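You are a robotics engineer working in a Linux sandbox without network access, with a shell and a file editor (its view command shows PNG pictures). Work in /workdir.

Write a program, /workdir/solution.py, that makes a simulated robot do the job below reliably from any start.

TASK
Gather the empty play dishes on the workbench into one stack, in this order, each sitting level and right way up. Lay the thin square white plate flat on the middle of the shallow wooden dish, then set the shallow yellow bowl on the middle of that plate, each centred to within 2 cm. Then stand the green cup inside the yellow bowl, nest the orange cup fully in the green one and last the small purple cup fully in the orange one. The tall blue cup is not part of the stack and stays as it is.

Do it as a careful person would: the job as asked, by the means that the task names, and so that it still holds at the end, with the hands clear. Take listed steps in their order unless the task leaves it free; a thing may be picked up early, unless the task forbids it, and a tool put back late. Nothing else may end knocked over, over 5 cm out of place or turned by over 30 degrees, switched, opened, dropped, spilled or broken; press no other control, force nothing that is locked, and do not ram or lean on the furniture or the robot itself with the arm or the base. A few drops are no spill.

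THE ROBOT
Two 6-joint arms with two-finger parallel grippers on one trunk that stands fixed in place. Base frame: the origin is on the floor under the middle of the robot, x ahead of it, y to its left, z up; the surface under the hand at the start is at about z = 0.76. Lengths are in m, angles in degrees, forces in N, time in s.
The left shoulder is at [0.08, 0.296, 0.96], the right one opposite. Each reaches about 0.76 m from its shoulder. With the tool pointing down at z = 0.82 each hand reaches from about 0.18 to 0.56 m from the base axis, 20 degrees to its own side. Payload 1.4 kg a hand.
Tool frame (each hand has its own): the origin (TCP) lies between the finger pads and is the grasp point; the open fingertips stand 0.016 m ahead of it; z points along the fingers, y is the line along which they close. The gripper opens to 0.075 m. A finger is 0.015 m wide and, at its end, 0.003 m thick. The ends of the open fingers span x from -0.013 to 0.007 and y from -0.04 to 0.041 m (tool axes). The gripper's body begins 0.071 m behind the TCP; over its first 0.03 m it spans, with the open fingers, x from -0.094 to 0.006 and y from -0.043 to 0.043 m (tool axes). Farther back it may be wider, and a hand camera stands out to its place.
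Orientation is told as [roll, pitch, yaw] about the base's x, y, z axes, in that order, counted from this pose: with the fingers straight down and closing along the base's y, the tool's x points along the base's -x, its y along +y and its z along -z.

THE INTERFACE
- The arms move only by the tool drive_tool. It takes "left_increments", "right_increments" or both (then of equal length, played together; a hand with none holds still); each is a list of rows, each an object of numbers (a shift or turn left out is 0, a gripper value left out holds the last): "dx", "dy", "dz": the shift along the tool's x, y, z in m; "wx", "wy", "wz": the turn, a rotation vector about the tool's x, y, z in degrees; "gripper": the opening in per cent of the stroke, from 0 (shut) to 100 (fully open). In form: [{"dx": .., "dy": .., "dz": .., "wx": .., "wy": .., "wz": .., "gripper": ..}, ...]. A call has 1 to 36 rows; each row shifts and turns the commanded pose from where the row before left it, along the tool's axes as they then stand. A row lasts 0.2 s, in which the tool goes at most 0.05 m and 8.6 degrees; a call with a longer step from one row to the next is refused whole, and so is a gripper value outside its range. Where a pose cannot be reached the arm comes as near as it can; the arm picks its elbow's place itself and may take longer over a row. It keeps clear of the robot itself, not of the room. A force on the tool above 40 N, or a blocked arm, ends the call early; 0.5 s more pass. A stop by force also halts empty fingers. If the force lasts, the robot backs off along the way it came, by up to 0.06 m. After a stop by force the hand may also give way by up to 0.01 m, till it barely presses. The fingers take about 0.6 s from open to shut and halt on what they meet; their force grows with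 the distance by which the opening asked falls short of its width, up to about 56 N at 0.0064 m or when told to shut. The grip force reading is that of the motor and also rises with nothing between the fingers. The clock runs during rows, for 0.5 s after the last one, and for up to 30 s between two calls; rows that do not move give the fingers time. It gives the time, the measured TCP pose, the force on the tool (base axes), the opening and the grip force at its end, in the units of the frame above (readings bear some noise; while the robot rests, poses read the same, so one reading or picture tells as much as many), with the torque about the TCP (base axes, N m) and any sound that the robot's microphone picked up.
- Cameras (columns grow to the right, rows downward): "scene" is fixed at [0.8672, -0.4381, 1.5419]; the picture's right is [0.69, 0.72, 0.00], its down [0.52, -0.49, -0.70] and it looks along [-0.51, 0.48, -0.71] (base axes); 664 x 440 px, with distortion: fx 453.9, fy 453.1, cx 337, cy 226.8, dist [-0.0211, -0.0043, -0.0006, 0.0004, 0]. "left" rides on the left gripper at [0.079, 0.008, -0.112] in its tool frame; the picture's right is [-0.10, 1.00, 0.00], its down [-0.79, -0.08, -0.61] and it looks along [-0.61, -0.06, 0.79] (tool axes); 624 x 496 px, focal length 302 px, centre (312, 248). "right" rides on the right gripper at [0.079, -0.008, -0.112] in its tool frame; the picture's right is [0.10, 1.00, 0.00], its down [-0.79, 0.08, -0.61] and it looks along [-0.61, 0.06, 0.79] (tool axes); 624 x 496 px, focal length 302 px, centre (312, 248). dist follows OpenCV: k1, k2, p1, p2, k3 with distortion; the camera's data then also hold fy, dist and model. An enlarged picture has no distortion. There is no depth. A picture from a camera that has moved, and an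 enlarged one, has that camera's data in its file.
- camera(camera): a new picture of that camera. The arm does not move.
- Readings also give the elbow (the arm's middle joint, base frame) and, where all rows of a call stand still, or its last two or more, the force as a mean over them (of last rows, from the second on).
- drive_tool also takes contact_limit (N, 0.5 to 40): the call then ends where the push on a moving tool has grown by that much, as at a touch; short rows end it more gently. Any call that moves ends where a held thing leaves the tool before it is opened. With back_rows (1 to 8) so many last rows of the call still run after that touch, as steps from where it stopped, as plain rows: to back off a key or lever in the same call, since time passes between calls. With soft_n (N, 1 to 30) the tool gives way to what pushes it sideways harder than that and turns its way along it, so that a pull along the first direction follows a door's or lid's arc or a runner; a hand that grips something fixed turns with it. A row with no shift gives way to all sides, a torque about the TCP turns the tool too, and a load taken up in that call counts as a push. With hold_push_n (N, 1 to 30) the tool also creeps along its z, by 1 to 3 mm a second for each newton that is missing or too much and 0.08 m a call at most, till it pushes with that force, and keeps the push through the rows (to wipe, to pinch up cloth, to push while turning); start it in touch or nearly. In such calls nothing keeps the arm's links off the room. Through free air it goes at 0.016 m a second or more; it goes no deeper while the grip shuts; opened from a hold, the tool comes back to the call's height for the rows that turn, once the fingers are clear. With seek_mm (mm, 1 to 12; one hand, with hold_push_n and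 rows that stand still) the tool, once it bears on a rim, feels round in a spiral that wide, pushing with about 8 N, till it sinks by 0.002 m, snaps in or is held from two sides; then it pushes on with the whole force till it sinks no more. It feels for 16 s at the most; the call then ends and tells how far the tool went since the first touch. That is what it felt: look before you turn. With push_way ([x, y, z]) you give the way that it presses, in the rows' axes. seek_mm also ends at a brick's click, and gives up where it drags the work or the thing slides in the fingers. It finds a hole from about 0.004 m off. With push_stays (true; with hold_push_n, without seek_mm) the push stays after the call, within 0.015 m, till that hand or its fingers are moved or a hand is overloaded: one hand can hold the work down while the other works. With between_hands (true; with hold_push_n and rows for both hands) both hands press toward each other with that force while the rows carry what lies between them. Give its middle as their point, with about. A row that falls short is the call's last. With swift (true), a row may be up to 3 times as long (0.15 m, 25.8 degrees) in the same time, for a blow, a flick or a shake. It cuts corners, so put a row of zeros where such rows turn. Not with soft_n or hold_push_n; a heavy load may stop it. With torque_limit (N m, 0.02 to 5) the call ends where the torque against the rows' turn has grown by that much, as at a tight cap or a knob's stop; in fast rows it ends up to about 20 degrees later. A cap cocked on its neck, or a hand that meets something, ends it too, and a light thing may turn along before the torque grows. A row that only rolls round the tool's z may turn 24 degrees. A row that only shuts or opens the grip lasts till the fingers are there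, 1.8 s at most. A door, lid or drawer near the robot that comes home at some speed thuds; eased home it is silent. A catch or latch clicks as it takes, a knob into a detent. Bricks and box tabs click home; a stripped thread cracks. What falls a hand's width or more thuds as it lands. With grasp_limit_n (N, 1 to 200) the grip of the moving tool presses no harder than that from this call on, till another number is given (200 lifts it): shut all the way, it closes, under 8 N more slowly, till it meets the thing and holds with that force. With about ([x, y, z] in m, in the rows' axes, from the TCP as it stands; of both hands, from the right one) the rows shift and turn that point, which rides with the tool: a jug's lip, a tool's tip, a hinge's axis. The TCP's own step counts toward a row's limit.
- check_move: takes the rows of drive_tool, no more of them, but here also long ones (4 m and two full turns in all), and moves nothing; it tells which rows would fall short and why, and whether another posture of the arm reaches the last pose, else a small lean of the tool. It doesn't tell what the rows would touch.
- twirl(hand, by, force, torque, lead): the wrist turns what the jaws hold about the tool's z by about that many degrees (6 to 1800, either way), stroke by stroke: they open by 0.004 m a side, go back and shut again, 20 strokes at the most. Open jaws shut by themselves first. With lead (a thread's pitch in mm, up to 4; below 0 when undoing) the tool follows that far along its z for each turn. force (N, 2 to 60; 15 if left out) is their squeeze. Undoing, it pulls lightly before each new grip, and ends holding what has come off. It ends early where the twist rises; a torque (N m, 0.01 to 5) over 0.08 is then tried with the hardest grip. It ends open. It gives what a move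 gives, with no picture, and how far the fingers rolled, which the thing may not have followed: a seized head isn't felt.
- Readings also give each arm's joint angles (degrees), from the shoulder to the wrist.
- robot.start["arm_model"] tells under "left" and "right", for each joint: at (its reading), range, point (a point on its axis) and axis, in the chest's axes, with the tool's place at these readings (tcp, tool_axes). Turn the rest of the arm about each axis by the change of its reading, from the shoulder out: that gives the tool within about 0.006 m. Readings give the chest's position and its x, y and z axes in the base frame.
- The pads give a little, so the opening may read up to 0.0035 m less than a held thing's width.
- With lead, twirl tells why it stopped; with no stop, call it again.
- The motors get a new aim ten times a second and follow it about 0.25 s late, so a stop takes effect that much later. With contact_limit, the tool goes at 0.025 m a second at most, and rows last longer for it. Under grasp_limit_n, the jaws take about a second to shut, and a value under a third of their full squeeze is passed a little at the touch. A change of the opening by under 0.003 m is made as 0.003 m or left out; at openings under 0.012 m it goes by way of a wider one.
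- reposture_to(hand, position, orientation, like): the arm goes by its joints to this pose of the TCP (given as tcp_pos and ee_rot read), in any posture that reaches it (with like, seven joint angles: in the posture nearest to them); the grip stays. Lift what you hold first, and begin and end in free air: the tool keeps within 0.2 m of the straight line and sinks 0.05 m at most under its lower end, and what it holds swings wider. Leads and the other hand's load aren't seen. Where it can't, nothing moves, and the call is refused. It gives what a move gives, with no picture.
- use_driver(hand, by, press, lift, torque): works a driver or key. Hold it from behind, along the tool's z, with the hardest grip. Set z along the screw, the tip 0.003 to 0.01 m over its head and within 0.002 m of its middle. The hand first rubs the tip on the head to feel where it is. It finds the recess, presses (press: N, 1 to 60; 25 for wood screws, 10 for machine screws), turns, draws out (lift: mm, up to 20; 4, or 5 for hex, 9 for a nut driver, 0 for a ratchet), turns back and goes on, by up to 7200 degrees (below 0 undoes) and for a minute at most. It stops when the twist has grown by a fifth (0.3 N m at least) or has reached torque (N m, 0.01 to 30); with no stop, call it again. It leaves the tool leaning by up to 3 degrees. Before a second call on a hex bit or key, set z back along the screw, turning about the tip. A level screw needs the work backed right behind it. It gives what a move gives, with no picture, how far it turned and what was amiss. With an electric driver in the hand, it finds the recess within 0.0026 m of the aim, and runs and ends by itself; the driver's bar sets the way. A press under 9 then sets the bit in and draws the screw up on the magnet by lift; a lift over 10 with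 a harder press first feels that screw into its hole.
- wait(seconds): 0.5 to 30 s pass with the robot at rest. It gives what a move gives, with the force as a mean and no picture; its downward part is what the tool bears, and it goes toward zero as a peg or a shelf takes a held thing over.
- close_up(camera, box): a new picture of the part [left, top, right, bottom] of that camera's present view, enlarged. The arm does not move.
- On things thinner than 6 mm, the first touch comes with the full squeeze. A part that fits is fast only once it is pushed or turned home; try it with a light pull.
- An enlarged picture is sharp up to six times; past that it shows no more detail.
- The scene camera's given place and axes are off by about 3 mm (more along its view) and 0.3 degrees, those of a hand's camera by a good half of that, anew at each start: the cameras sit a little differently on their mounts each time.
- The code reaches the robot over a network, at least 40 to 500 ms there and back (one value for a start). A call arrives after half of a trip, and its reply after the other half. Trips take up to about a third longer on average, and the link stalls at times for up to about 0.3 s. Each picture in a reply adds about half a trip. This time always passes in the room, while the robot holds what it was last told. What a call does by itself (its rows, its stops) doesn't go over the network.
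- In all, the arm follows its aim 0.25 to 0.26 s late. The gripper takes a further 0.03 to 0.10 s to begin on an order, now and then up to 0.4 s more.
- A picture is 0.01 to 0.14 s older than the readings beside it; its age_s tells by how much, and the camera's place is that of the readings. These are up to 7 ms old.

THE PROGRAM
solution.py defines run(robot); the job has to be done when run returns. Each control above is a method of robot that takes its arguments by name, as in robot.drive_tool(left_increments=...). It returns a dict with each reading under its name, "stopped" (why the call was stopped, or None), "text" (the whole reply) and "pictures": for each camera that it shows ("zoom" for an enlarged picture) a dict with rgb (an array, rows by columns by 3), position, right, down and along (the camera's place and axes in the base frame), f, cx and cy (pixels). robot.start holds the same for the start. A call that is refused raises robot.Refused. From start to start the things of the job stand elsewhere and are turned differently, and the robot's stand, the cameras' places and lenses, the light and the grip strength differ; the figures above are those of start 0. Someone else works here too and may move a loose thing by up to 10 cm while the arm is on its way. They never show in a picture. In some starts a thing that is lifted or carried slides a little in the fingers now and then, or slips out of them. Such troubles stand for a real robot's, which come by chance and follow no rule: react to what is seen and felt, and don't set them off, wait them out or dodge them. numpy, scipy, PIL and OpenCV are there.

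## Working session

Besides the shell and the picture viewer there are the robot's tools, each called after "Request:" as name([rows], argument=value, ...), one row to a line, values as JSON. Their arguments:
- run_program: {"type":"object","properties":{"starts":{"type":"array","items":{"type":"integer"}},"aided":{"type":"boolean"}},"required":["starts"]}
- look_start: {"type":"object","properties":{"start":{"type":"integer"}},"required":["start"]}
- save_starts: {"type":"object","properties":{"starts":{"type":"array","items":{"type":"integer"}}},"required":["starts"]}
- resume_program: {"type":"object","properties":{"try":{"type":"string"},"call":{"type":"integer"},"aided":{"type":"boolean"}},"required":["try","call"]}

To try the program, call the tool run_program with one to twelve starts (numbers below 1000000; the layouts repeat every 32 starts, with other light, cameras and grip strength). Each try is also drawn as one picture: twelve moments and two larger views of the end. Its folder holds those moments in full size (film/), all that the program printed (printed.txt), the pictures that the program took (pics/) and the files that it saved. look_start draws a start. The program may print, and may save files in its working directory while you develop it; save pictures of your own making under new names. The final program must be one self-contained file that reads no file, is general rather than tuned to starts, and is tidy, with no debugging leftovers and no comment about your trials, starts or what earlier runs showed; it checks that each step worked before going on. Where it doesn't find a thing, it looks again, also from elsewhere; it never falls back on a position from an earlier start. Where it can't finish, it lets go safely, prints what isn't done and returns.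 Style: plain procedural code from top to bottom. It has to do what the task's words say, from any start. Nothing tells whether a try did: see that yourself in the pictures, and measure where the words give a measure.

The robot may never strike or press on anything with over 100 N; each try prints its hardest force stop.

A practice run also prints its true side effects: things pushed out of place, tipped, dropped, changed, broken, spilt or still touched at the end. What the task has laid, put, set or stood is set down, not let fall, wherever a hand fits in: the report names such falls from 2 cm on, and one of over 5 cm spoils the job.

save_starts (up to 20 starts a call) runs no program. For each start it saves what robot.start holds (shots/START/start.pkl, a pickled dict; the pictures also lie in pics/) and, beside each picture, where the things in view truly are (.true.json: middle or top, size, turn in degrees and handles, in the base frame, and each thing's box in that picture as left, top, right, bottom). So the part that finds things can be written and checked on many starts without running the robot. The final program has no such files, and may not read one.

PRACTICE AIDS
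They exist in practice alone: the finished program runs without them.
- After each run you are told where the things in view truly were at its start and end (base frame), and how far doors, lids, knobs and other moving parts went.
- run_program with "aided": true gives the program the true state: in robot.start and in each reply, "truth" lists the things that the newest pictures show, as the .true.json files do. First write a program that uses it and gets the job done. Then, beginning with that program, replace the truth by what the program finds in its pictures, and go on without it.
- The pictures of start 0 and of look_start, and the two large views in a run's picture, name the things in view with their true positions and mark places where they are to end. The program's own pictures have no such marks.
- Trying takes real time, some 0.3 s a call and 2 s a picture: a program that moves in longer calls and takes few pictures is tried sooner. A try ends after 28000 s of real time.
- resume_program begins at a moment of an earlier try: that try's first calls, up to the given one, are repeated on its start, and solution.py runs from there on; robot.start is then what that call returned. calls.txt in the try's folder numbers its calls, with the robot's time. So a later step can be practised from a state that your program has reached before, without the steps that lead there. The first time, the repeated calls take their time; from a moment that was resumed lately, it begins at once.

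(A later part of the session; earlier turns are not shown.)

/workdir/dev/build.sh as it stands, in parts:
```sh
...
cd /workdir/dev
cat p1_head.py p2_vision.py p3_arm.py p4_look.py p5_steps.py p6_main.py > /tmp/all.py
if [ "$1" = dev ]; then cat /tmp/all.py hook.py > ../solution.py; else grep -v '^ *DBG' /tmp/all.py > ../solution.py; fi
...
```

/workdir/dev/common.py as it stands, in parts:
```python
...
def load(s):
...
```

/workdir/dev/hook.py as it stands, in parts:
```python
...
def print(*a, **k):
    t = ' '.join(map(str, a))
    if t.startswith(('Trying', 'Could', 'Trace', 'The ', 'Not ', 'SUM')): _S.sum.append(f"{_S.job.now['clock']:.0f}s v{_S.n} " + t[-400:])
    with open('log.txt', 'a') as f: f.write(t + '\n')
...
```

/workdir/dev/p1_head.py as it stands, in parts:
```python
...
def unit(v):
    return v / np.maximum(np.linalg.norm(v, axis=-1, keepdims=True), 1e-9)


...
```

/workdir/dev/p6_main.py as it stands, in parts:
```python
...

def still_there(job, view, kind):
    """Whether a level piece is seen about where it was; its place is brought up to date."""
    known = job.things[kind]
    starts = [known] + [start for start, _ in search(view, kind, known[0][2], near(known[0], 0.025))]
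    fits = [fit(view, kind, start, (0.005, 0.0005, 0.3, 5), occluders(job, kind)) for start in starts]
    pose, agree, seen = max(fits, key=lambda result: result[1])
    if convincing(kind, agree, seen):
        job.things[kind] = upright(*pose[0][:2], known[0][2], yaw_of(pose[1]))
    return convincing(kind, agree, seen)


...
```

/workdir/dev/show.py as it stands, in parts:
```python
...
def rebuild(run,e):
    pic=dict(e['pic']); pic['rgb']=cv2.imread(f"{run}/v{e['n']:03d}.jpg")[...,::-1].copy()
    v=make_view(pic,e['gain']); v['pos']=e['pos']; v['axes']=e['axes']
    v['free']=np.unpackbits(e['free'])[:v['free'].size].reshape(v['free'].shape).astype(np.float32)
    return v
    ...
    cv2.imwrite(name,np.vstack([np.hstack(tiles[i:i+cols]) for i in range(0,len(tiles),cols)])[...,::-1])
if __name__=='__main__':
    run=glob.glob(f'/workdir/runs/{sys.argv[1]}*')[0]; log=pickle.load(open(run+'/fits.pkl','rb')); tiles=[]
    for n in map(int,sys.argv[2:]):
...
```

View /tmp/a.png

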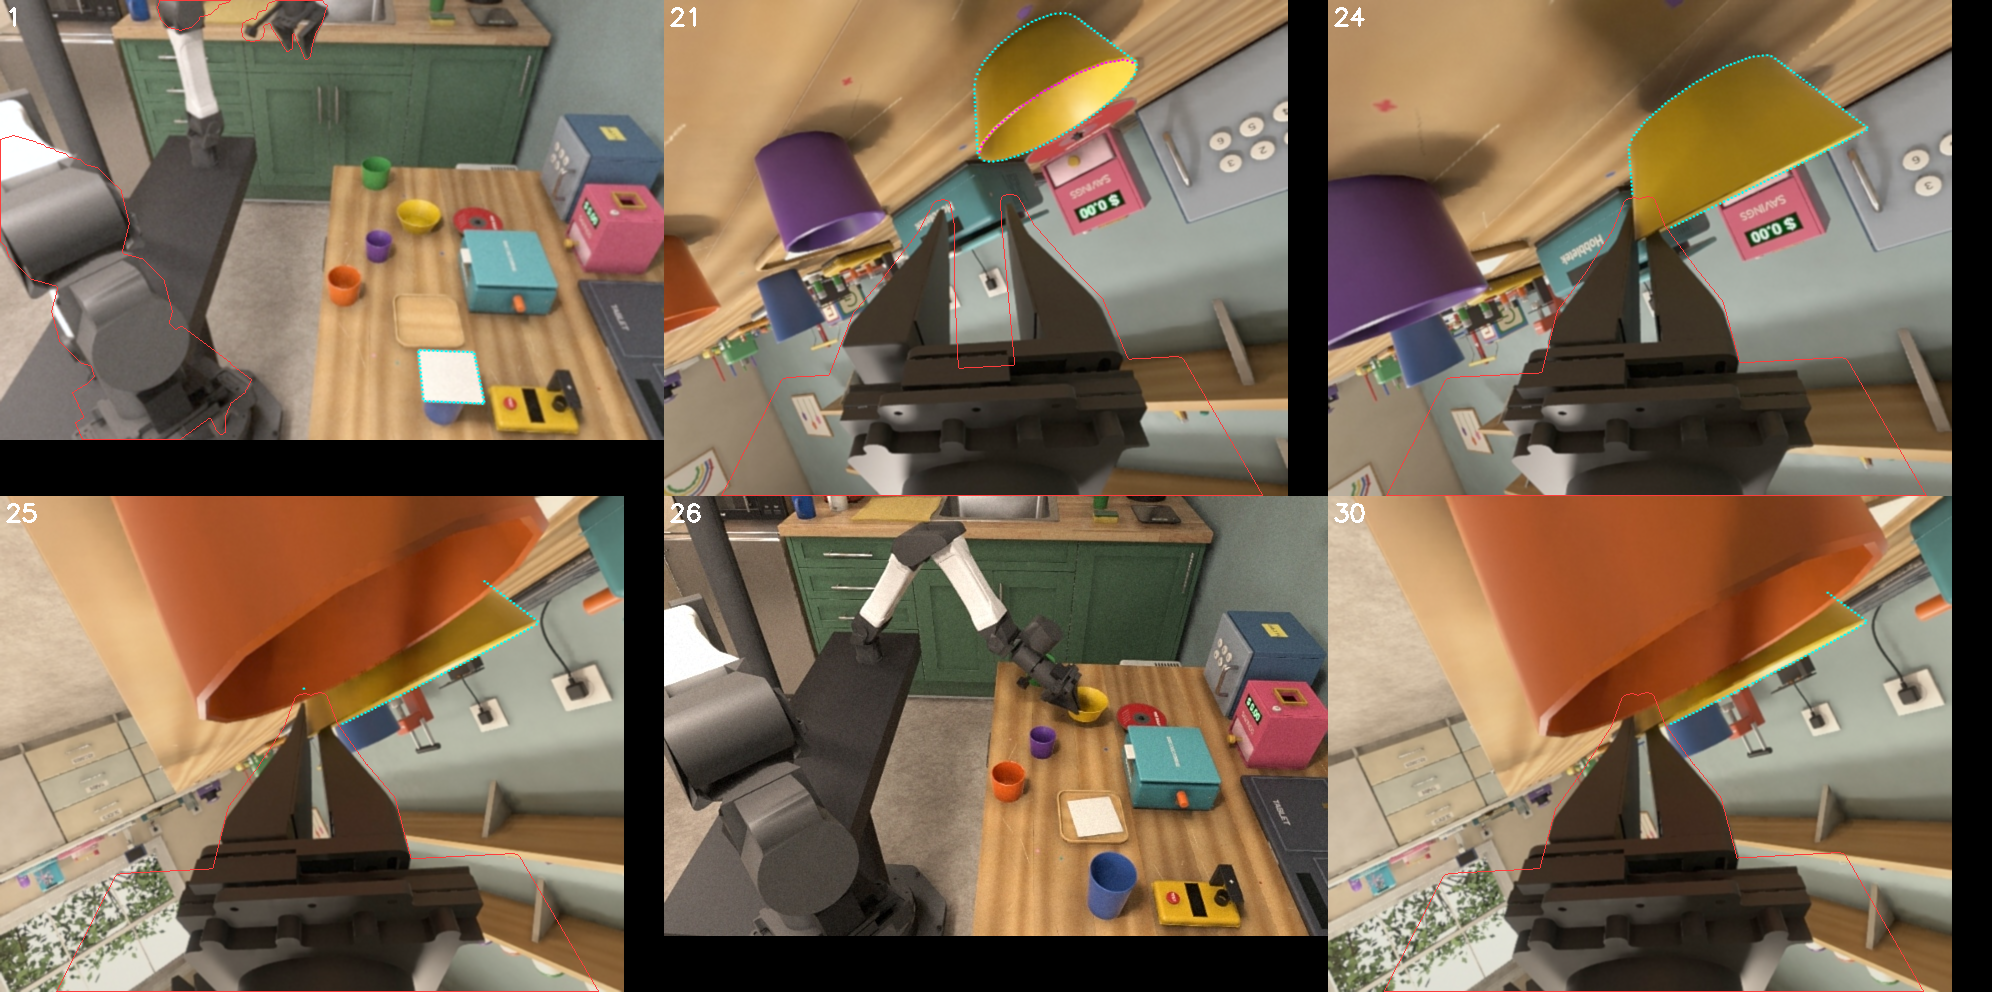

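```bash
cd /workdir/dev; cat t6.py; cat t16.py; cat common.py
```

```text
import time,sys
for f in ('p1_head','p2_vision','p3_arm','p4_look','p5_steps'): exec(open(f'/workdir/dev/{f}.py').read())
from common import load
np.set_printoptions(precision=0,suppress=True,linewidth=220)
def m(hand,pose):
    q=joints_for(hand,*pose); r=np.minimum(q-LOWEST,HIGHEST-q); return f"{q[2]:3.0f}/{np.delete(r,2).min():2.0f}"
for s in map(int,sys.argv[1:]):
    d,T,O=load(s); pic=d['pictures']['scene']; v=make_view(pic,colour_gain(pic,np.ones(3)))
    job=SimpleNamespace(scene=v,things={k:upright(*t['centre'][:2],t['foot_top_z'][0],np.radians(t['yaw'])) for k,t in T.items()},held=None,kind='plate',tried={'plate':[]})
    job.error = {hand: (np.zeros(3), np.eye(3)) for hand in SHOULDERS}
    job.box=find_box(v,job.things['dish'][0]); t0=time.time()
    cost,hand,q,(under,cl)=plan_scoop(job)
    P=compose(compose(job.things['plate'],upright(0,0,0,q*np.pi/2)),under); z=P[1][:,2]
    c2,q2,sl=plan_lay(job,hand,inverse(cl),seat_of(job,'plate')); st=lay_poses(seat_of(job,'plate'),q2,sl,inverse(cl))[0]; pl=compose(st,inverse(cl))
    line=f"{s:2d} {hand[0]}{cost:3.0f} p{np.degrees(np.arcsin(-z[2])):2.0f} {m(hand,P)} s{np.degrees(sl):.0f} {m(hand,st)}"
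    for k in ORDER[1:]:
        if k!='plate':
            t0=time.time(); cost,hand,pose=plan_pinch(job,k,job.things[k],seat_of(job,k))
            ps=all_round(seat_of(job,k),compose(inverse(job.things[k]),pose)); i=put_effort(job,hand,k,ps).argmin()
            line+=f" |{hand[0]}{cost:3.0f} t{np.degrees(np.arccos(-pose[1][2,2])):2.0f} {m(hand,pose)} {m(hand,(ps[0][i],ps[1][i]))}"
        job.things[k]=seat_of(job,k)
    print(line)
for f in ('p1_head','p2_vision','p3_arm','p4_look','p5_steps'): exec(open(f'/workdir/dev/{f}.py').read())
from common import load
np.set_printoptions(precision=0,suppress=True,linewidth=220)
import sys
for s in map(int,sys.argv[1:]):
    d,T,O=load(s); pic=d['pictures']['scene']; v=make_view(pic,colour_gain(pic,np.ones(3)))
    job=SimpleNamespace(scene=v,things={k:upright(*t['centre'][:2],t['foot_top_z'][0],np.radians(t['yaw'])) for k,t in T.items()},held=None,kind='plate',tried={'plate':[]})
    job.error = {hand: (np.zeros(3), np.eye(3)) for hand in SHOULDERS}; job.box=find_box(v,job.things['dish'][0])
    p,R=job.things['plate']; rows=[]
    for hand in SHOULDERS:
      for side in (1,-1):
        for slant in (20,30,45,60,70):
            later=plan_lay(job,hand,inverse(scoop(side,np.radians(slant),0)[1]),seat_of(job,'plate'))[0]
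            for pitch in (6,10,14,18,22):
                under,cl=scoop(side,np.radians(slant),np.radians(pitch))
                for q in range(4):
                    pl=p,R@turn(q*np.pi/2*UP)
                    ps=before_corner(pl,under,0.05,0.09),before_corner(pl,under,0.05),before_corner(pl,under,0.0)
                    c=[effort(job,hand,x,STROKE,('plate','blue')) for x in ps]
                    g=[gaps(job,*arm_balls(hand,*x,STROKE),('plate','blue'))*1000 for x in ps]
                    if c[2]<1000 or (g[2]>-10 and abs(joints_for(hand,*ps[2])[3:5]).max()<85 and joints_for(hand,*ps[2])[2]>30 and abs(joints_for(hand,*ps[2])[5])<115): rows.append((pitch,c[0]+c[2]+later,hand,side,slant,np.array(c),np.array(g),later,joints_for(hand,*ps[2])))
    for pitch in (6,10,14,18,22):
        for r in sorted([r for r in rows if r[0]==pitch],key=lambda r:r[1])[:2]: print(s,*[f'{x:.1f}' if isinstance(x,float) else x for x in r])
import pickle, json, glob, numpy as np, cv2
NAMES={'art tile':'plate','coin dish':'dish','bubble trough':'bowl','big nesting cup':'green','middle nesting cup':'orange','small nesting cup':'purple','plastic cup':'blue'}
def load(s):
    d=pickle.load(open(f'/workdir/shots/{s}/start.pkl','rb'))
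    T={};O={}
    for c in ('scene','left','right'):
        for t in json.load(open(f'/workdir/shots/{s}/pics/000_{c}.true.json'))['things']:
            if t['name'] in NAMES: T[NAMES[t['name']]]=t
            else: O[t['name']+str(t.get('centre',t.get('top')))]=t
    return d,T,O
```

```bash
cd /workdir/dev; time python3 t6.py $(seq 0 31)
```

```text
 0 l  2 p 6  84/26 s61 124/65 |l  0 t20  88/53 108/28 |l  0 t 4  97/40  79/26 |l  1 t13  95/39  82/21 |l  1 t13 100/39  79/21
 1 r  6 p10 135/17 s61  87/73 |l  1 t20  97/28  72/25 |l  3 t44  90/44  78/67 |r  3 t44 109/46  81/70 |r  3 t44  87/67  80/69
 2 l  2 p 6  90/28 s61 114/47 |l  0 t20  93/50  87/52 |l  0 t13 108/27  83/23 |l  1 t13 112/43  81/22 |l  1 t13 114/29  79/22
 3 r  6 p18  83/16 s61 116/78 |l  2 t41 111/61  75/61 |r  3 t44  78/63  91/56 |r  1 t13 111/41  83/20 |r  1 t20  82/51  81/46
 4 l  1 p 6  81/27 s54  92/65 |l  3 t41  88/32  69/60 |l  4 t52  98/36  71/61 |r  2 t36 115/64  82/67 |r  2 t36  88/67  81/67
 5 r  1 p 6 109/24 s47  96/65 |l  0 t22  81/54  86/58 |l  1 t28  94/46  83/57 |l  1 t28 116/68  82/56 |l  1 t28 104/36  80/56
 6 r  2 p 6 103/18 s47  90/26 |l  0 t22  88/61  87/27 |l  2 t36 112/62  81/67 |l  2 t36  99/58  80/66 |l  2 t36  99/38  79/65
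 7 l  2 p 6  90/28 s61 100/66 |l  0 t20 100/61  86/38 |r  1 t28  84/59  91/58 |r  0 t 4 115/48  92/25 |r  0 t 4 103/25  90/25
 8 l  2 p 6  83/26 s61 115/57 |l  0 t20  89/40  86/54 |l  1 t28  89/53  81/56 |l  1 t28 115/38  79/56 |l  1 t28  91/51  78/55
 9 l  1 p 6  81/27 s54  82/41 |l  0 t20 106/33  85/32 |l  2 t36  94/39  80/67 |l  2 t36 104/42  79/65 |l  2 t36 117/36  78/65
10 l  2 p 6  69/29 s61  85/72 |l  1 t20 100/26  77/21 |l  2 t44 115/40  81/70 |r  1 t28 110/68  86/58 |r  1 t28  89/65  85/58
11 l  2 p 6  69/29 s54  94/44 |l  0 t20  88/52  86/46 |l  0 t 4  99/40  89/34 |l  0 t 4  97/40  89/25 |l  0 t 4 102/39  87/25
12 r  2 p14  90/18 s54 107/67 |l  0 t20  95/32  79/23 |l  2 t44 107/45  83/67 |l  3 t44 111/53  82/71 |l  3 t44 101/39  82/70
13 r  8 p10 135/17 s40 119/35 |l  5 t47 105/74  58/52 |l  8 t52 113/48  53/52 |r  2 t36 109/50  77/65 |r  2 t44  86/69  89/74
14 r 12 p22 142/19 s61 141/14 |r  0 t20  97/25  88/29 |r  0 t13  80/24 104/34 |r  0 t 4 114/43 103/39 |r  0 t 4  95/40 103/39
15 l  2 p 6  96/30 s47 121/31 |l  0 t20  95/50  89/53 |l  1 t28 114/58  83/57 |r  1 t13  96/41  79/20 |l  1 t28 119/34  80/56
16 l  2 p 6  80/30 s54  97/33 |r  0 t20  89/40  90/48 |l  2 t36 116/54  76/64 |r  0 t 4 108/43  93/25 |r  0 t 4  94/41  91/25
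17 l  2 p 6  76/28 s54 108/55 |l  0 t20  92/56  88/25 |r  2 t36  87/65  84/67 |r  2 t36 113/54  82/67 |r  2 t36 112/63  82/67
18 l  2 p 6  76/27 s61 117/68 |l  0 t20 113/61  91/55 |l  0 t 4  96/27  79/25 |l  1 t13 114/31  82/20 |l  1 t13 109/27  80/20
19 r  3 p10 115/18 s61  99/42 |l  0 t20  89/54  87/37 |l  2 t36 103/35  85/68 |l  2 t36  96/35  83/68 |l  2 t36 115/56  82/67
20 r  4 p 6 117/22 s61  93/51 |l  0 t20  87/41  82/32 |l  2 t36 117/37  78/65 |l  2 t36 113/62  76/64 |l  2 t36  94/51  75/64
21 l  1 p 6  96/26 s61 108/41 |l  0 t20  88/52  98/32 |l  1 t28  90/47  83/57 |l  1 t28 114/61  82/56 |l  1 t28 116/70  81/56
22 r  1 p 6 109/24 s54  88/48 |l  1 t28  87/62  75/46 |l  3 t44 112/51  78/68 |r  2 t44  91/41  84/72 |l  3 t44 100/39  76/67
23 r  2 p10 115/18 s54 111/57 |l  0 t20  89/54  84/51 |l  1 t13 113/46  76/25 |l  1 t28 102/51  87/59 |l  1 t28  99/38  86/58
24 l  1 p 6  96/26 s47 108/61 |l  1 t20  87/54  74/26 |l  2 t44  91/43  80/69 |r  2 t36 109/41  88/70 |r  2 t36  84/70  87/70
25 l  2 p 6  88/29 s54 118/70 |l  0 t20 105/61  90/56 |l  1 t13 109/29  75/26 |l  1 t28 112/67  86/58 |l  1 t28 110/39  85/57
26 l  2 p 6 101/27 s61 116/55 |l  0 t20 100/52  90/45 |l  0 t 4  94/40  89/36 |l  0 t 4 109/43  96/39 |l  0 t 4 116/26  94/38
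27 l  2 p 6  76/27 s61  82/42 |r  0 t22  82/44 118/53 |l  2 t44 107/39  81/69 |r  0 t 4 104/40  93/27 |r  0 t 4  85/25  91/28
28 l  1 p 6  95/27 s47 103/34 |l  0 t20  89/54 111/27 |l  0 t 4  94/41  82/27 |l  0 t13 115/43  84/22 |l  0 t13 117/33  82/23
29 l  1 p 6  83/26 s54  82/64 |l  4 t55  90/45  74/58 |l  6 t52 122/36  59/55 |r  4 t52  94/40  77/65 |r  4 t52  89/60  76/64
30 l  2 p 6  67/27 s54  91/52 |l  3 t34  89/71  65/51 |l  4 t52 117/37  76/64 |r  2 t36 114/44  87/69 |r  3 t44  75/64  94/64
31 l  2 p 6  69/29 s47  84/66 |l  3 t41 101/40  69/60 |l  4 t52  99/41  70/61 |r  2 t44 100/45  84/72 |r  2 t44  90/50  84/71
real	0m56.703s
user	0m54.727s
sys	0m0.291s
```

```bash
cd /workdir/dev; grep -n "pick_out\|Trying\|still_th" ../runs/017_start14/log.txt | sed 's/  */ /g' | cut -c1-170 | head -50
```

```text
3: v002 pick_out plate a 0.66 s 1.00 dp [ 3.1 -1.2 -0.2] dr [-0. -0. -5.3] | true [ 212. -566. 862.] tilt 0 err [ 3.1 6.8 -0.2]
4: v003 pick_out dish a 0.95 s 1.00 dp [2.9 0.5 1.1] dr [-0.2 0.2 2.2] | true [ 395. -344. 766.] tilt 0 err [-0.1 2.6 0.6]
5: v001 still_ther plate a 0.96 s 1.00 dp [-3. -2.8 0.1] dr [-0. 0. 0.1] | true [ 212. -566. 862.] tilt 0 err [0.1 4.1 0.1]
6: v001 still_ther plate a 0.96 s 1.00 dp [-2.3 -2. 0.1] dr [-0. 0. 4.2] | true [ 212. -566. 862.] tilt 0 err [-0.1 3.8 0.1]
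7: v005 pick_out bowl a 0.94 s 1.00 dp [3.8 0.2 0.3] dr [-0.6 -0. 0. ] | true [ 585. -199. 781.] tilt 0 err [ 2.8 1.4 -0.2]
8: v006 pick_out green a 0.94 s 1.00 dp [2.6 0.8 0. ] dr [-0.1 -0.2 19.2] | true [492. -35. 790.] tilt 0 err [2.5 1.8 0. ]
9: v007 pick_out orange a 0.87 s 1.00 dp [3.5 2.4 0.2] dr [-0.3 -0.1 2.9] | true [ 318. -198. 788.] tilt 0 err [1.4 2.5 0.2]
10: v008 pick_out purple a 0.84 s 1.00 dp [3.2 0.1 0.7] dr [-0.1 0.2 -5.6] | true [ 401. -136. 786.] tilt 0 err [2.3 2.1 0.7]
37:Trying again: the plate is not seen in the fingers.
41: v015 still_ther dish a 0.94 s 1.00 dp [-0.8 -0.6 0.3] dr [-0.2 0.3 -0.1] | true [ 395. -344. 766.] tilt 0 err [-0.9 2. -0.2]
42: v015 still_ther dish a 0.94 s 1.00 dp [ 0.2 -1.6 0.3] dr [-0.2 0.3 2.1] | true [ 395. -344. 766.] tilt 0 err [-0.9 2. -0.2]
43: v016 pick_out plate a 0.51 s 1.00 dp [ 1.6 -5. -0.1] dr [-0.4 0.2 8.9] | true [ 209. -580. 862.] tilt 0 err [ 0.7 5. -0.1]
44: v017 pick_out plate a 0.50 s 1.00 dp [ 4.4 -0.8 -0.1] dr [-0. -0. -0.3] | true [ 209. -580. 862.] tilt 0 err [-76.6 969.2 -0.1]
45: v018 pick_out plate a 0.32 s 1.00 dp [13.5 -1. -0.2] dr [ 0. -0. 19.5] | true [ 209. -580. 862.] tilt 0 err [ 96.5 405. -0.2]
46: v019 pick_out plate a 0.51 s 1.00 dp [ 2.9 -4.6 0. ] dr [-0. 0. -0.4] | true [ 209. -580. 862.] tilt 0 err [-82.1 201.4 0. ]
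47: v020 pick_out plate a 0.30 s 1.00 dp [-1.9 -0.7 0. ] dr [-0. -0. -0.4] | true [ 209. -580. 862.] tilt 0 err [ -42.9 329.3 -100. ]
48: v021 pick_out plate a 0.30 s 1.00 dp [ 4.3 1.2 -0. ] dr [-0. -0. 4.2] | true [ 209. -580. 862.] tilt 0 err [ -40.7 727.2 -100. ]
49: v022 pick_out plate a 0.24 s 1.00 dp [10.5 -3. -0.2] dr [-0. -0. -6.9] | true [ 209. -580. 862.] tilt 0 err [ -22.5 955. -100.2]
50: v023 pick_out plate a 0.25 s 0.83 dp [ 0.6 -2.6 0. ] dr [-0. -0. 3.9] | true [ 209. -580. 862.] tilt 0 err [ 151.6 539.4 -100. ]
52: v024 pick_out plate a 0.69 s 0.80 dp [ 0.1 -0.4 0. ] dr [ 0. 0. -0.8] | true [ 209. -580. 862.] tilt 0 err [-48.9 153.6 0. ]
53: v014 still_ther bowl a 0.97 s 1.00 dp [-0. -0.3 0. ] dr [-0. -0. -0.7] | true [ 585. -199. 781.] tilt 0 err [ 2.8 0.9 -0.5]
54: v014 still_ther bowl a 0.97 s 1.00 dp [ 1. 4.6 -0. ] dr [-0.1 -0. -0.7] | true [ 585. -199. 781.] tilt 0 err [ 2.7 0.8 -0.5]
55: v014 still_ther green a 0.97 s 1.00 dp [ 0.4 0.4 -0. ] dr [ 0. -0.1 17.6] | true [492. -35. 790.] tilt 0 err [ 3. 2.2 -0. ]
56: v014 still_ther green a 0.96 s 1.00 dp [ 5.2 1.4 -0.1] dr [-0. -0.1 16.4] | true [492. -35. 790.] tilt 0 err [ 2.8 2.2 -0.1]
57: v014 still_ther orange a 0.96 s 0.89 dp [ 0.9 0.5 -0. ] dr [-0. -0. 7.5] | true [ 318. -198. 788.] tilt 0 err [ 2.3 2.9 -0. ]
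58: v014 still_ther orange a 0.97 s 0.89 dp [ 1.7 5.2 -0.1] dr [-0. -0. 7.3] | true [ 318. -198. 788.] tilt 0 err [ 2.2 2.6 -0.1]
59: v014 still_ther purple a 0.96 s 1.00 dp [ 0. -0.4 0. ] dr [-0. 0. 15.] | true [ 401. -136. 786.] tilt 0 err [2.2 1.7 0. ]
60: v014 still_ther purple a 0.95 s 1.00 dp [ 4.8 0.4 -0. ] dr [-0. 0. 15.2] | true [ 401. -136. 786.] tilt 0 err [ 2. 1.5 -0. ]
67:Trying again: the plate is not where it was.
70: v027 still_ther dish a 0.94 s 1.00 dp [-0. -0. 0.3] dr [-0.2 0.3 -0. ] | true [ 395. -344. 766.] tilt 0 err [-0.9 2. -0.2]
71: v027 still_ther dish a 0.94 s 1.00 dp [ 1. -1. 0.3] dr [-0.2 0.3 2.1] | true [ 395. -344. 766.] tilt 0 err [-0.9 2. -0.2]
72: v026 still_ther plate a 0.08 s 1.00 dp [ 0.9 1.3 -0. ] dr [-0. -0. 1.1] | true [ 209. -580. 862.] tilt 0 err [-48. 154.9 -0. ]
73: v026 still_ther plate a 0.21 s 1.00 dp [-2.4 3.1 0. ] dr [ 0. -0. -1.3] | true [ 209. -580. 862.] tilt 0 err [-76.3 179.7 0. ]
74: v028 pick_out plate a 0.58 s 1.00 dp [ 1.7 -0.8 -0.2] dr [-0.4 0.2 8.9] | true [ 209. -580. 862.] tilt 0 err [ 0.8 5.2 -0.2]
75: v026 still_ther bowl a 0.97 s 1.00 dp [0. 0. 0.] dr [-0. -0. -0.2] | true [ 585. -199. 781.] tilt 0 err [ 2.8 0.9 -0.5]
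76: v026 still_ther bowl a 0.97 s 1.00 dp [ 1. 4.9 -0. ] dr [-0.1 -0. -0.5] | true [ 585. -199. 781.] tilt 0 err [ 2.7 0.8 -0.5]
77: v026 still_ther green a 0.97 s 1.00 dp [-0.1 0. -0. ] dr [ 0. -0.1 1.7] | true [492. -35. 790.] tilt 0 err [ 2.9 2.2 -0. ]
78: v026 still_ther green a 0.97 s 1.00 dp [ 4.8 1. -0.1] dr [-0. -0.1 16.4] | true [492. -35. 790.] tilt 0 err [ 2.8 2.2 -0.1]
79: v026 still_ther orange a 0.97 s 0.89 dp [ 0. 0.2 -0. ] dr [-0. -0. -0.1] | true [ 318. -198. 788.] tilt 0 err [ 2.2 2.8 -0. ]
80: v026 still_ther orange a 0.97 s 0.89 dp [ 0.9 5. -0. ] dr [-0. -0. 7.3] | true [ 318. -198. 788.] tilt 0 err [ 2.1 2.6 -0. ]
81: v026 still_ther purple a 0.96 s 1.00 dp [-0. 0. 0.] dr [-0. 0. -0.] | true [ 401. -136. 786.] tilt 0 err [2.2 1.7 0. ]
82: v026 still_ther purple a 0.95 s 1.00 dp [ 4.8 0.8 -0. ] dr [-0. 0. 15.2] | true [ 401. -136. 786.] tilt 0 err [ 2. 1.5 -0. ]
109:Trying again: the plate is not seen in the fingers.
113: v035 still_ther dish a 0.94 s 1.00 dp [-0. -0. 0.3] dr [-0.2 0.2 0. ] | true [ 395. -344. 766.] tilt 0 err [-1. 2. -0.2]
114: v035 still_ther dish a 0.94 s 1.00 dp [ 1. -1. 0.3] dr [-0.2 0.2 2.1] | true [ 395. -344. 766.] tilt 0 err [-1. 2. -0.2]
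115: v036 pick_out plate a 0.65 s 1.00 dp [ 1.2 -0. -0.1] dr [-0.3 0.2 0.2] | true [ 207. -592. 862.] tilt 0 err [ 2.2 6. -0.1]
116: v034 still_ther bowl a 0.97 s 1.00 dp [0. 0. 0.] dr [-0. -0. -0.3] | true [ 585. -199. 781.] tilt 0 err [ 2.8 0.9 -0.5]
117: v034 still_ther bowl a 0.97 s 1.00 dp [ 1. 4.9 -0. ] dr [-0.1 -0. -0.7] | true [ 585. -199. 781.] tilt 0 err [ 2.7 0.8 -0.5]
118: v034 still_ther green a 0.97 s 1.00 dp [ 0.1 0. -0. ] dr [ 0. -0.1 0.9] | true [492. -35. 790.] tilt 0 err [ 2.9 2.2 -0. ]
119: v034 still_ther green a 0.97 s 1.00 dp [ 5. 1. -0.1] dr [-0. -0.1 16.4] | true [492. -35. 790.] tilt 0 err [ 2.8 2.2 -0.1]
```

```bash
cd /workdir/dev; python3 show.py 017_start14 1 2 16 17 19 24
```

```text
(no output)
```

View /tmp/a.png

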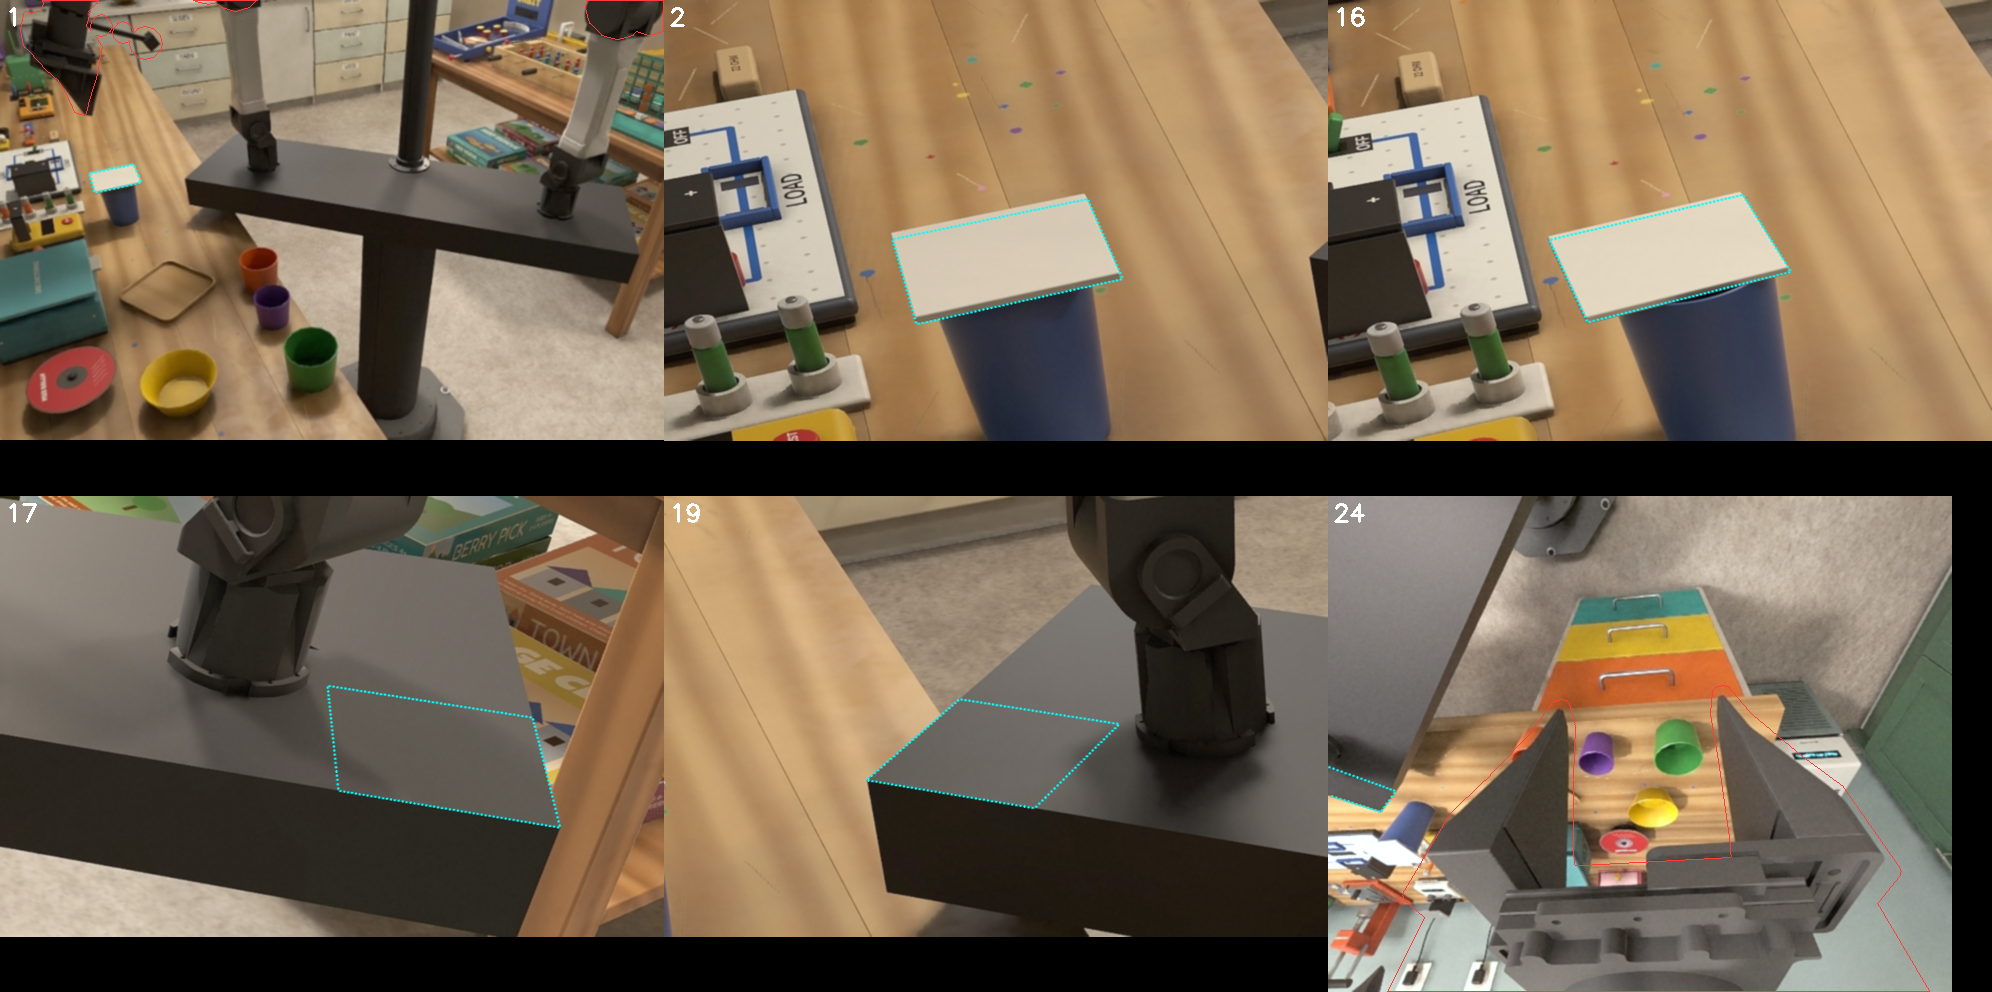

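```bash
cd /workdir/dev; cat > t17.py <<'E'
import sys,pickle,glob
exec(open('show.py').read().split("if __name__")[0])
src=open('p2_vision.py').read()
def variant(th):
    g=dict(globals()); exec(src.replace('> 0.38:','> %s:'%th),g); return g['fit']
top,hull=variant(-2),variant(2)
for run in sorted(glob.glob('/workdir/runs/01[67]_*')):
    log=pickle.load(open(run+'/fits.pkl','rb')); best={}
    for e in log:
        if e['kind']=='plate' and e['result'][1]>0.4 and (e['n'] not in best or e['result'][1]>best[e['n']]['result'][1]): best[e['n']]=e
    out=[]
    for n,e in best.items():
        if e['by']=='still_there' and len(out)>9: continue
        v=rebuild(run,e); el=unit(v['pos']-e['result'][0][0])@e['result'][0][1][:,2]
        a=top(v,'plate',e['prior'],e['spread'],e['others'],e['result'][0]); b=hull(v,'plate',e['prior'],e['spread'],e['others'],e['result'][0])
        out.append(f"{e['by'][:2]}{el*100:.0f}:{a[1]*100:.0f}/{b[1]*100:.0f}")
    print(run[-7:],' '.join(out))
E
python3 t17.py
```

```text
Traceback (most recent call last):
  File "/workdir/dev/t17.py", line 8, in <module>
    log=pickle.load(open(run+'/fits.pkl','rb')); best={}
                    ~~~~^^^^^^^^^^^^^^^^^^^^^^
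FileNotFoundError: [Errno 2] No such file or directory: '/workdir/runs/016_start2/fits.pkl'
```

```bash
cd /workdir/dev; ls ../runs/*/fits.pkl | tr '\n' ' '; sed -i "s#glob.glob('/workdir/runs/01\[67\]_\*')#[f[:-9] for f in glob.glob('/workdir/runs/01[2-7]_*/fits.pkl')]#" t17.py; python3 t17.py
```

```text
../runs/005_start0/fits.pkl ../runs/007_start0/fits.pkl ../runs/008_start0/fits.pkl ../runs/009_start0/fits.pkl ../runs/009_start1/fits.pkl ../runs/010_start1/fits.pkl ../runs/010_start2/fits.pkl ../runs/010_start3/fits.pkl ../runs/010_start4/fits.pkl ../runs/013_start2/fits.pkl ../runs/013_start3/fits.pkl ../runs/013_start5/fits.pkl ../runs/013_start6/fits.pkl ../runs/013_start7/fits.pkl ../runs/013_start8/fits.pkl ../runs/017_start10/fits.pkl ../runs/017_start13/fits.pkl ../runs/017_start14/fits.pkl ../runs/017_start5/fits.pkl ../runs/017_start8/fits.pkl ../runs/017_start9/fits.pkl _start2 pi77:73/100 st76:92/100 si49:79/80 si12:72/85 si13:69/89 si15:68/85 wa95:100/100 wa93:100/100 wa93:100/100 se66:96/97 si62:100/100 si77:89/90 si75:86/85 si75:88/86
_start3 pi75:100/99 st74:95/95 si56:70/72 si17:55/76 si22:69/81 si24:78/92 wa53:66/98 wa41:74/82 wa51:83/85 se86:100/100 si66:98/98 si82:97/99 si80:98/96 si80:97/97
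_start5 pi52:66/98 st52:96/91 si48:97/99 si13:81/85 si14:86/94 si15:86/86 wa97:93/93 wa97:95/91 wa95:73/65 se74:100/100 si63:98/98 si78:96/95 si77:88/84 si77:92/87
_start6 pi85:100/99 st85:98/97 si54:88/87 si19:88/84 si19:84/89 si24:86/78 wa74:100/100 wa72:99/97 wa73:98/98 se79:100/100 si64:95/98 si78:97/96 si77:91/84 si77:98/96
_start7 pi90:96/95 st90:99/99 si46:88/88 si14:73/90 si14:73/94 si15:73/90 wa82:99/99 wa80:99/100 wa80:99/98 se86:100/99 si60:96/97 si78:94/93 si77:93/93 si77:90/89
_start8 pi91:100/94 st91:100/99 si57:78/92 si19:82/91 si21:82/81 si23:83/85 wa76:99/99 wa74:96/94 wa76:97/96 se85:100/97 si66:96/95 si78:92/88 si77:96/89 si76:94/92
start10 pi52:99/99 st52:92/93 si53:83/96 si18:75/82 si20:80/79 si24:85/90 wa69:98/99 wa69:95/97 wa69:81/91 st67:100/95 si63:100/99 si81:92/89 si78:83/83 si79:83/82
start13 pi83:93/100 st82:99/100 si55:98/98 si23:77/87 si23:82/89 si28:82/85 wa46:80/100 wa47:83/99 wa46:75/99 st77:100/92
start14 pi45:66/100 st45:96/88 si64:94/93 si33:79/83 si35:83/87 si43:76/75 pi45:49/97 pi51:50/49 pi46:51/50 pi43:69/67 pi45:57/97 si60:94/96 si29:80/86 si32:72/74 si36:84/81 pi45:65/98 si61:97/96 si30:83/88 si32:70/77 si64:94/96 si33:76/81 si36:70/83 si61:96/97 si30:80/89 si32:70/80 si63:95/95 si34:74/77 si36:75/81
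_start5 pi52:66/98 st52:97/92 si48:97/99 si13:80/84 si14:85/90 si16:84/86 wa97:95/91 wa96:98/97 wa97:72/72 st74:100/82 si60:100/98 si74:99/74 si73:98/80 si73:97/86
_start8 pi91:100/94 st91:100/99 si57:89/91 si19:83/91 si21:83/88 si24:83/79 wa77:99/99 wa75:98/96 wa75:95/96 st85:100/97 si65:100/99 si79:95/95 si77:94/94 si77:95/95
_start9 pi62:69/97 st62:89/92 si47:79/47 si19:81/82 si21:88/83 si24:85/81 wa97:91/92 wa96:88/93 wa95:95/96 st77:94/81 si65:100/100 si81:89/95 si78:94/94 si79:98/97 me79:50/49 me79:54/53
```

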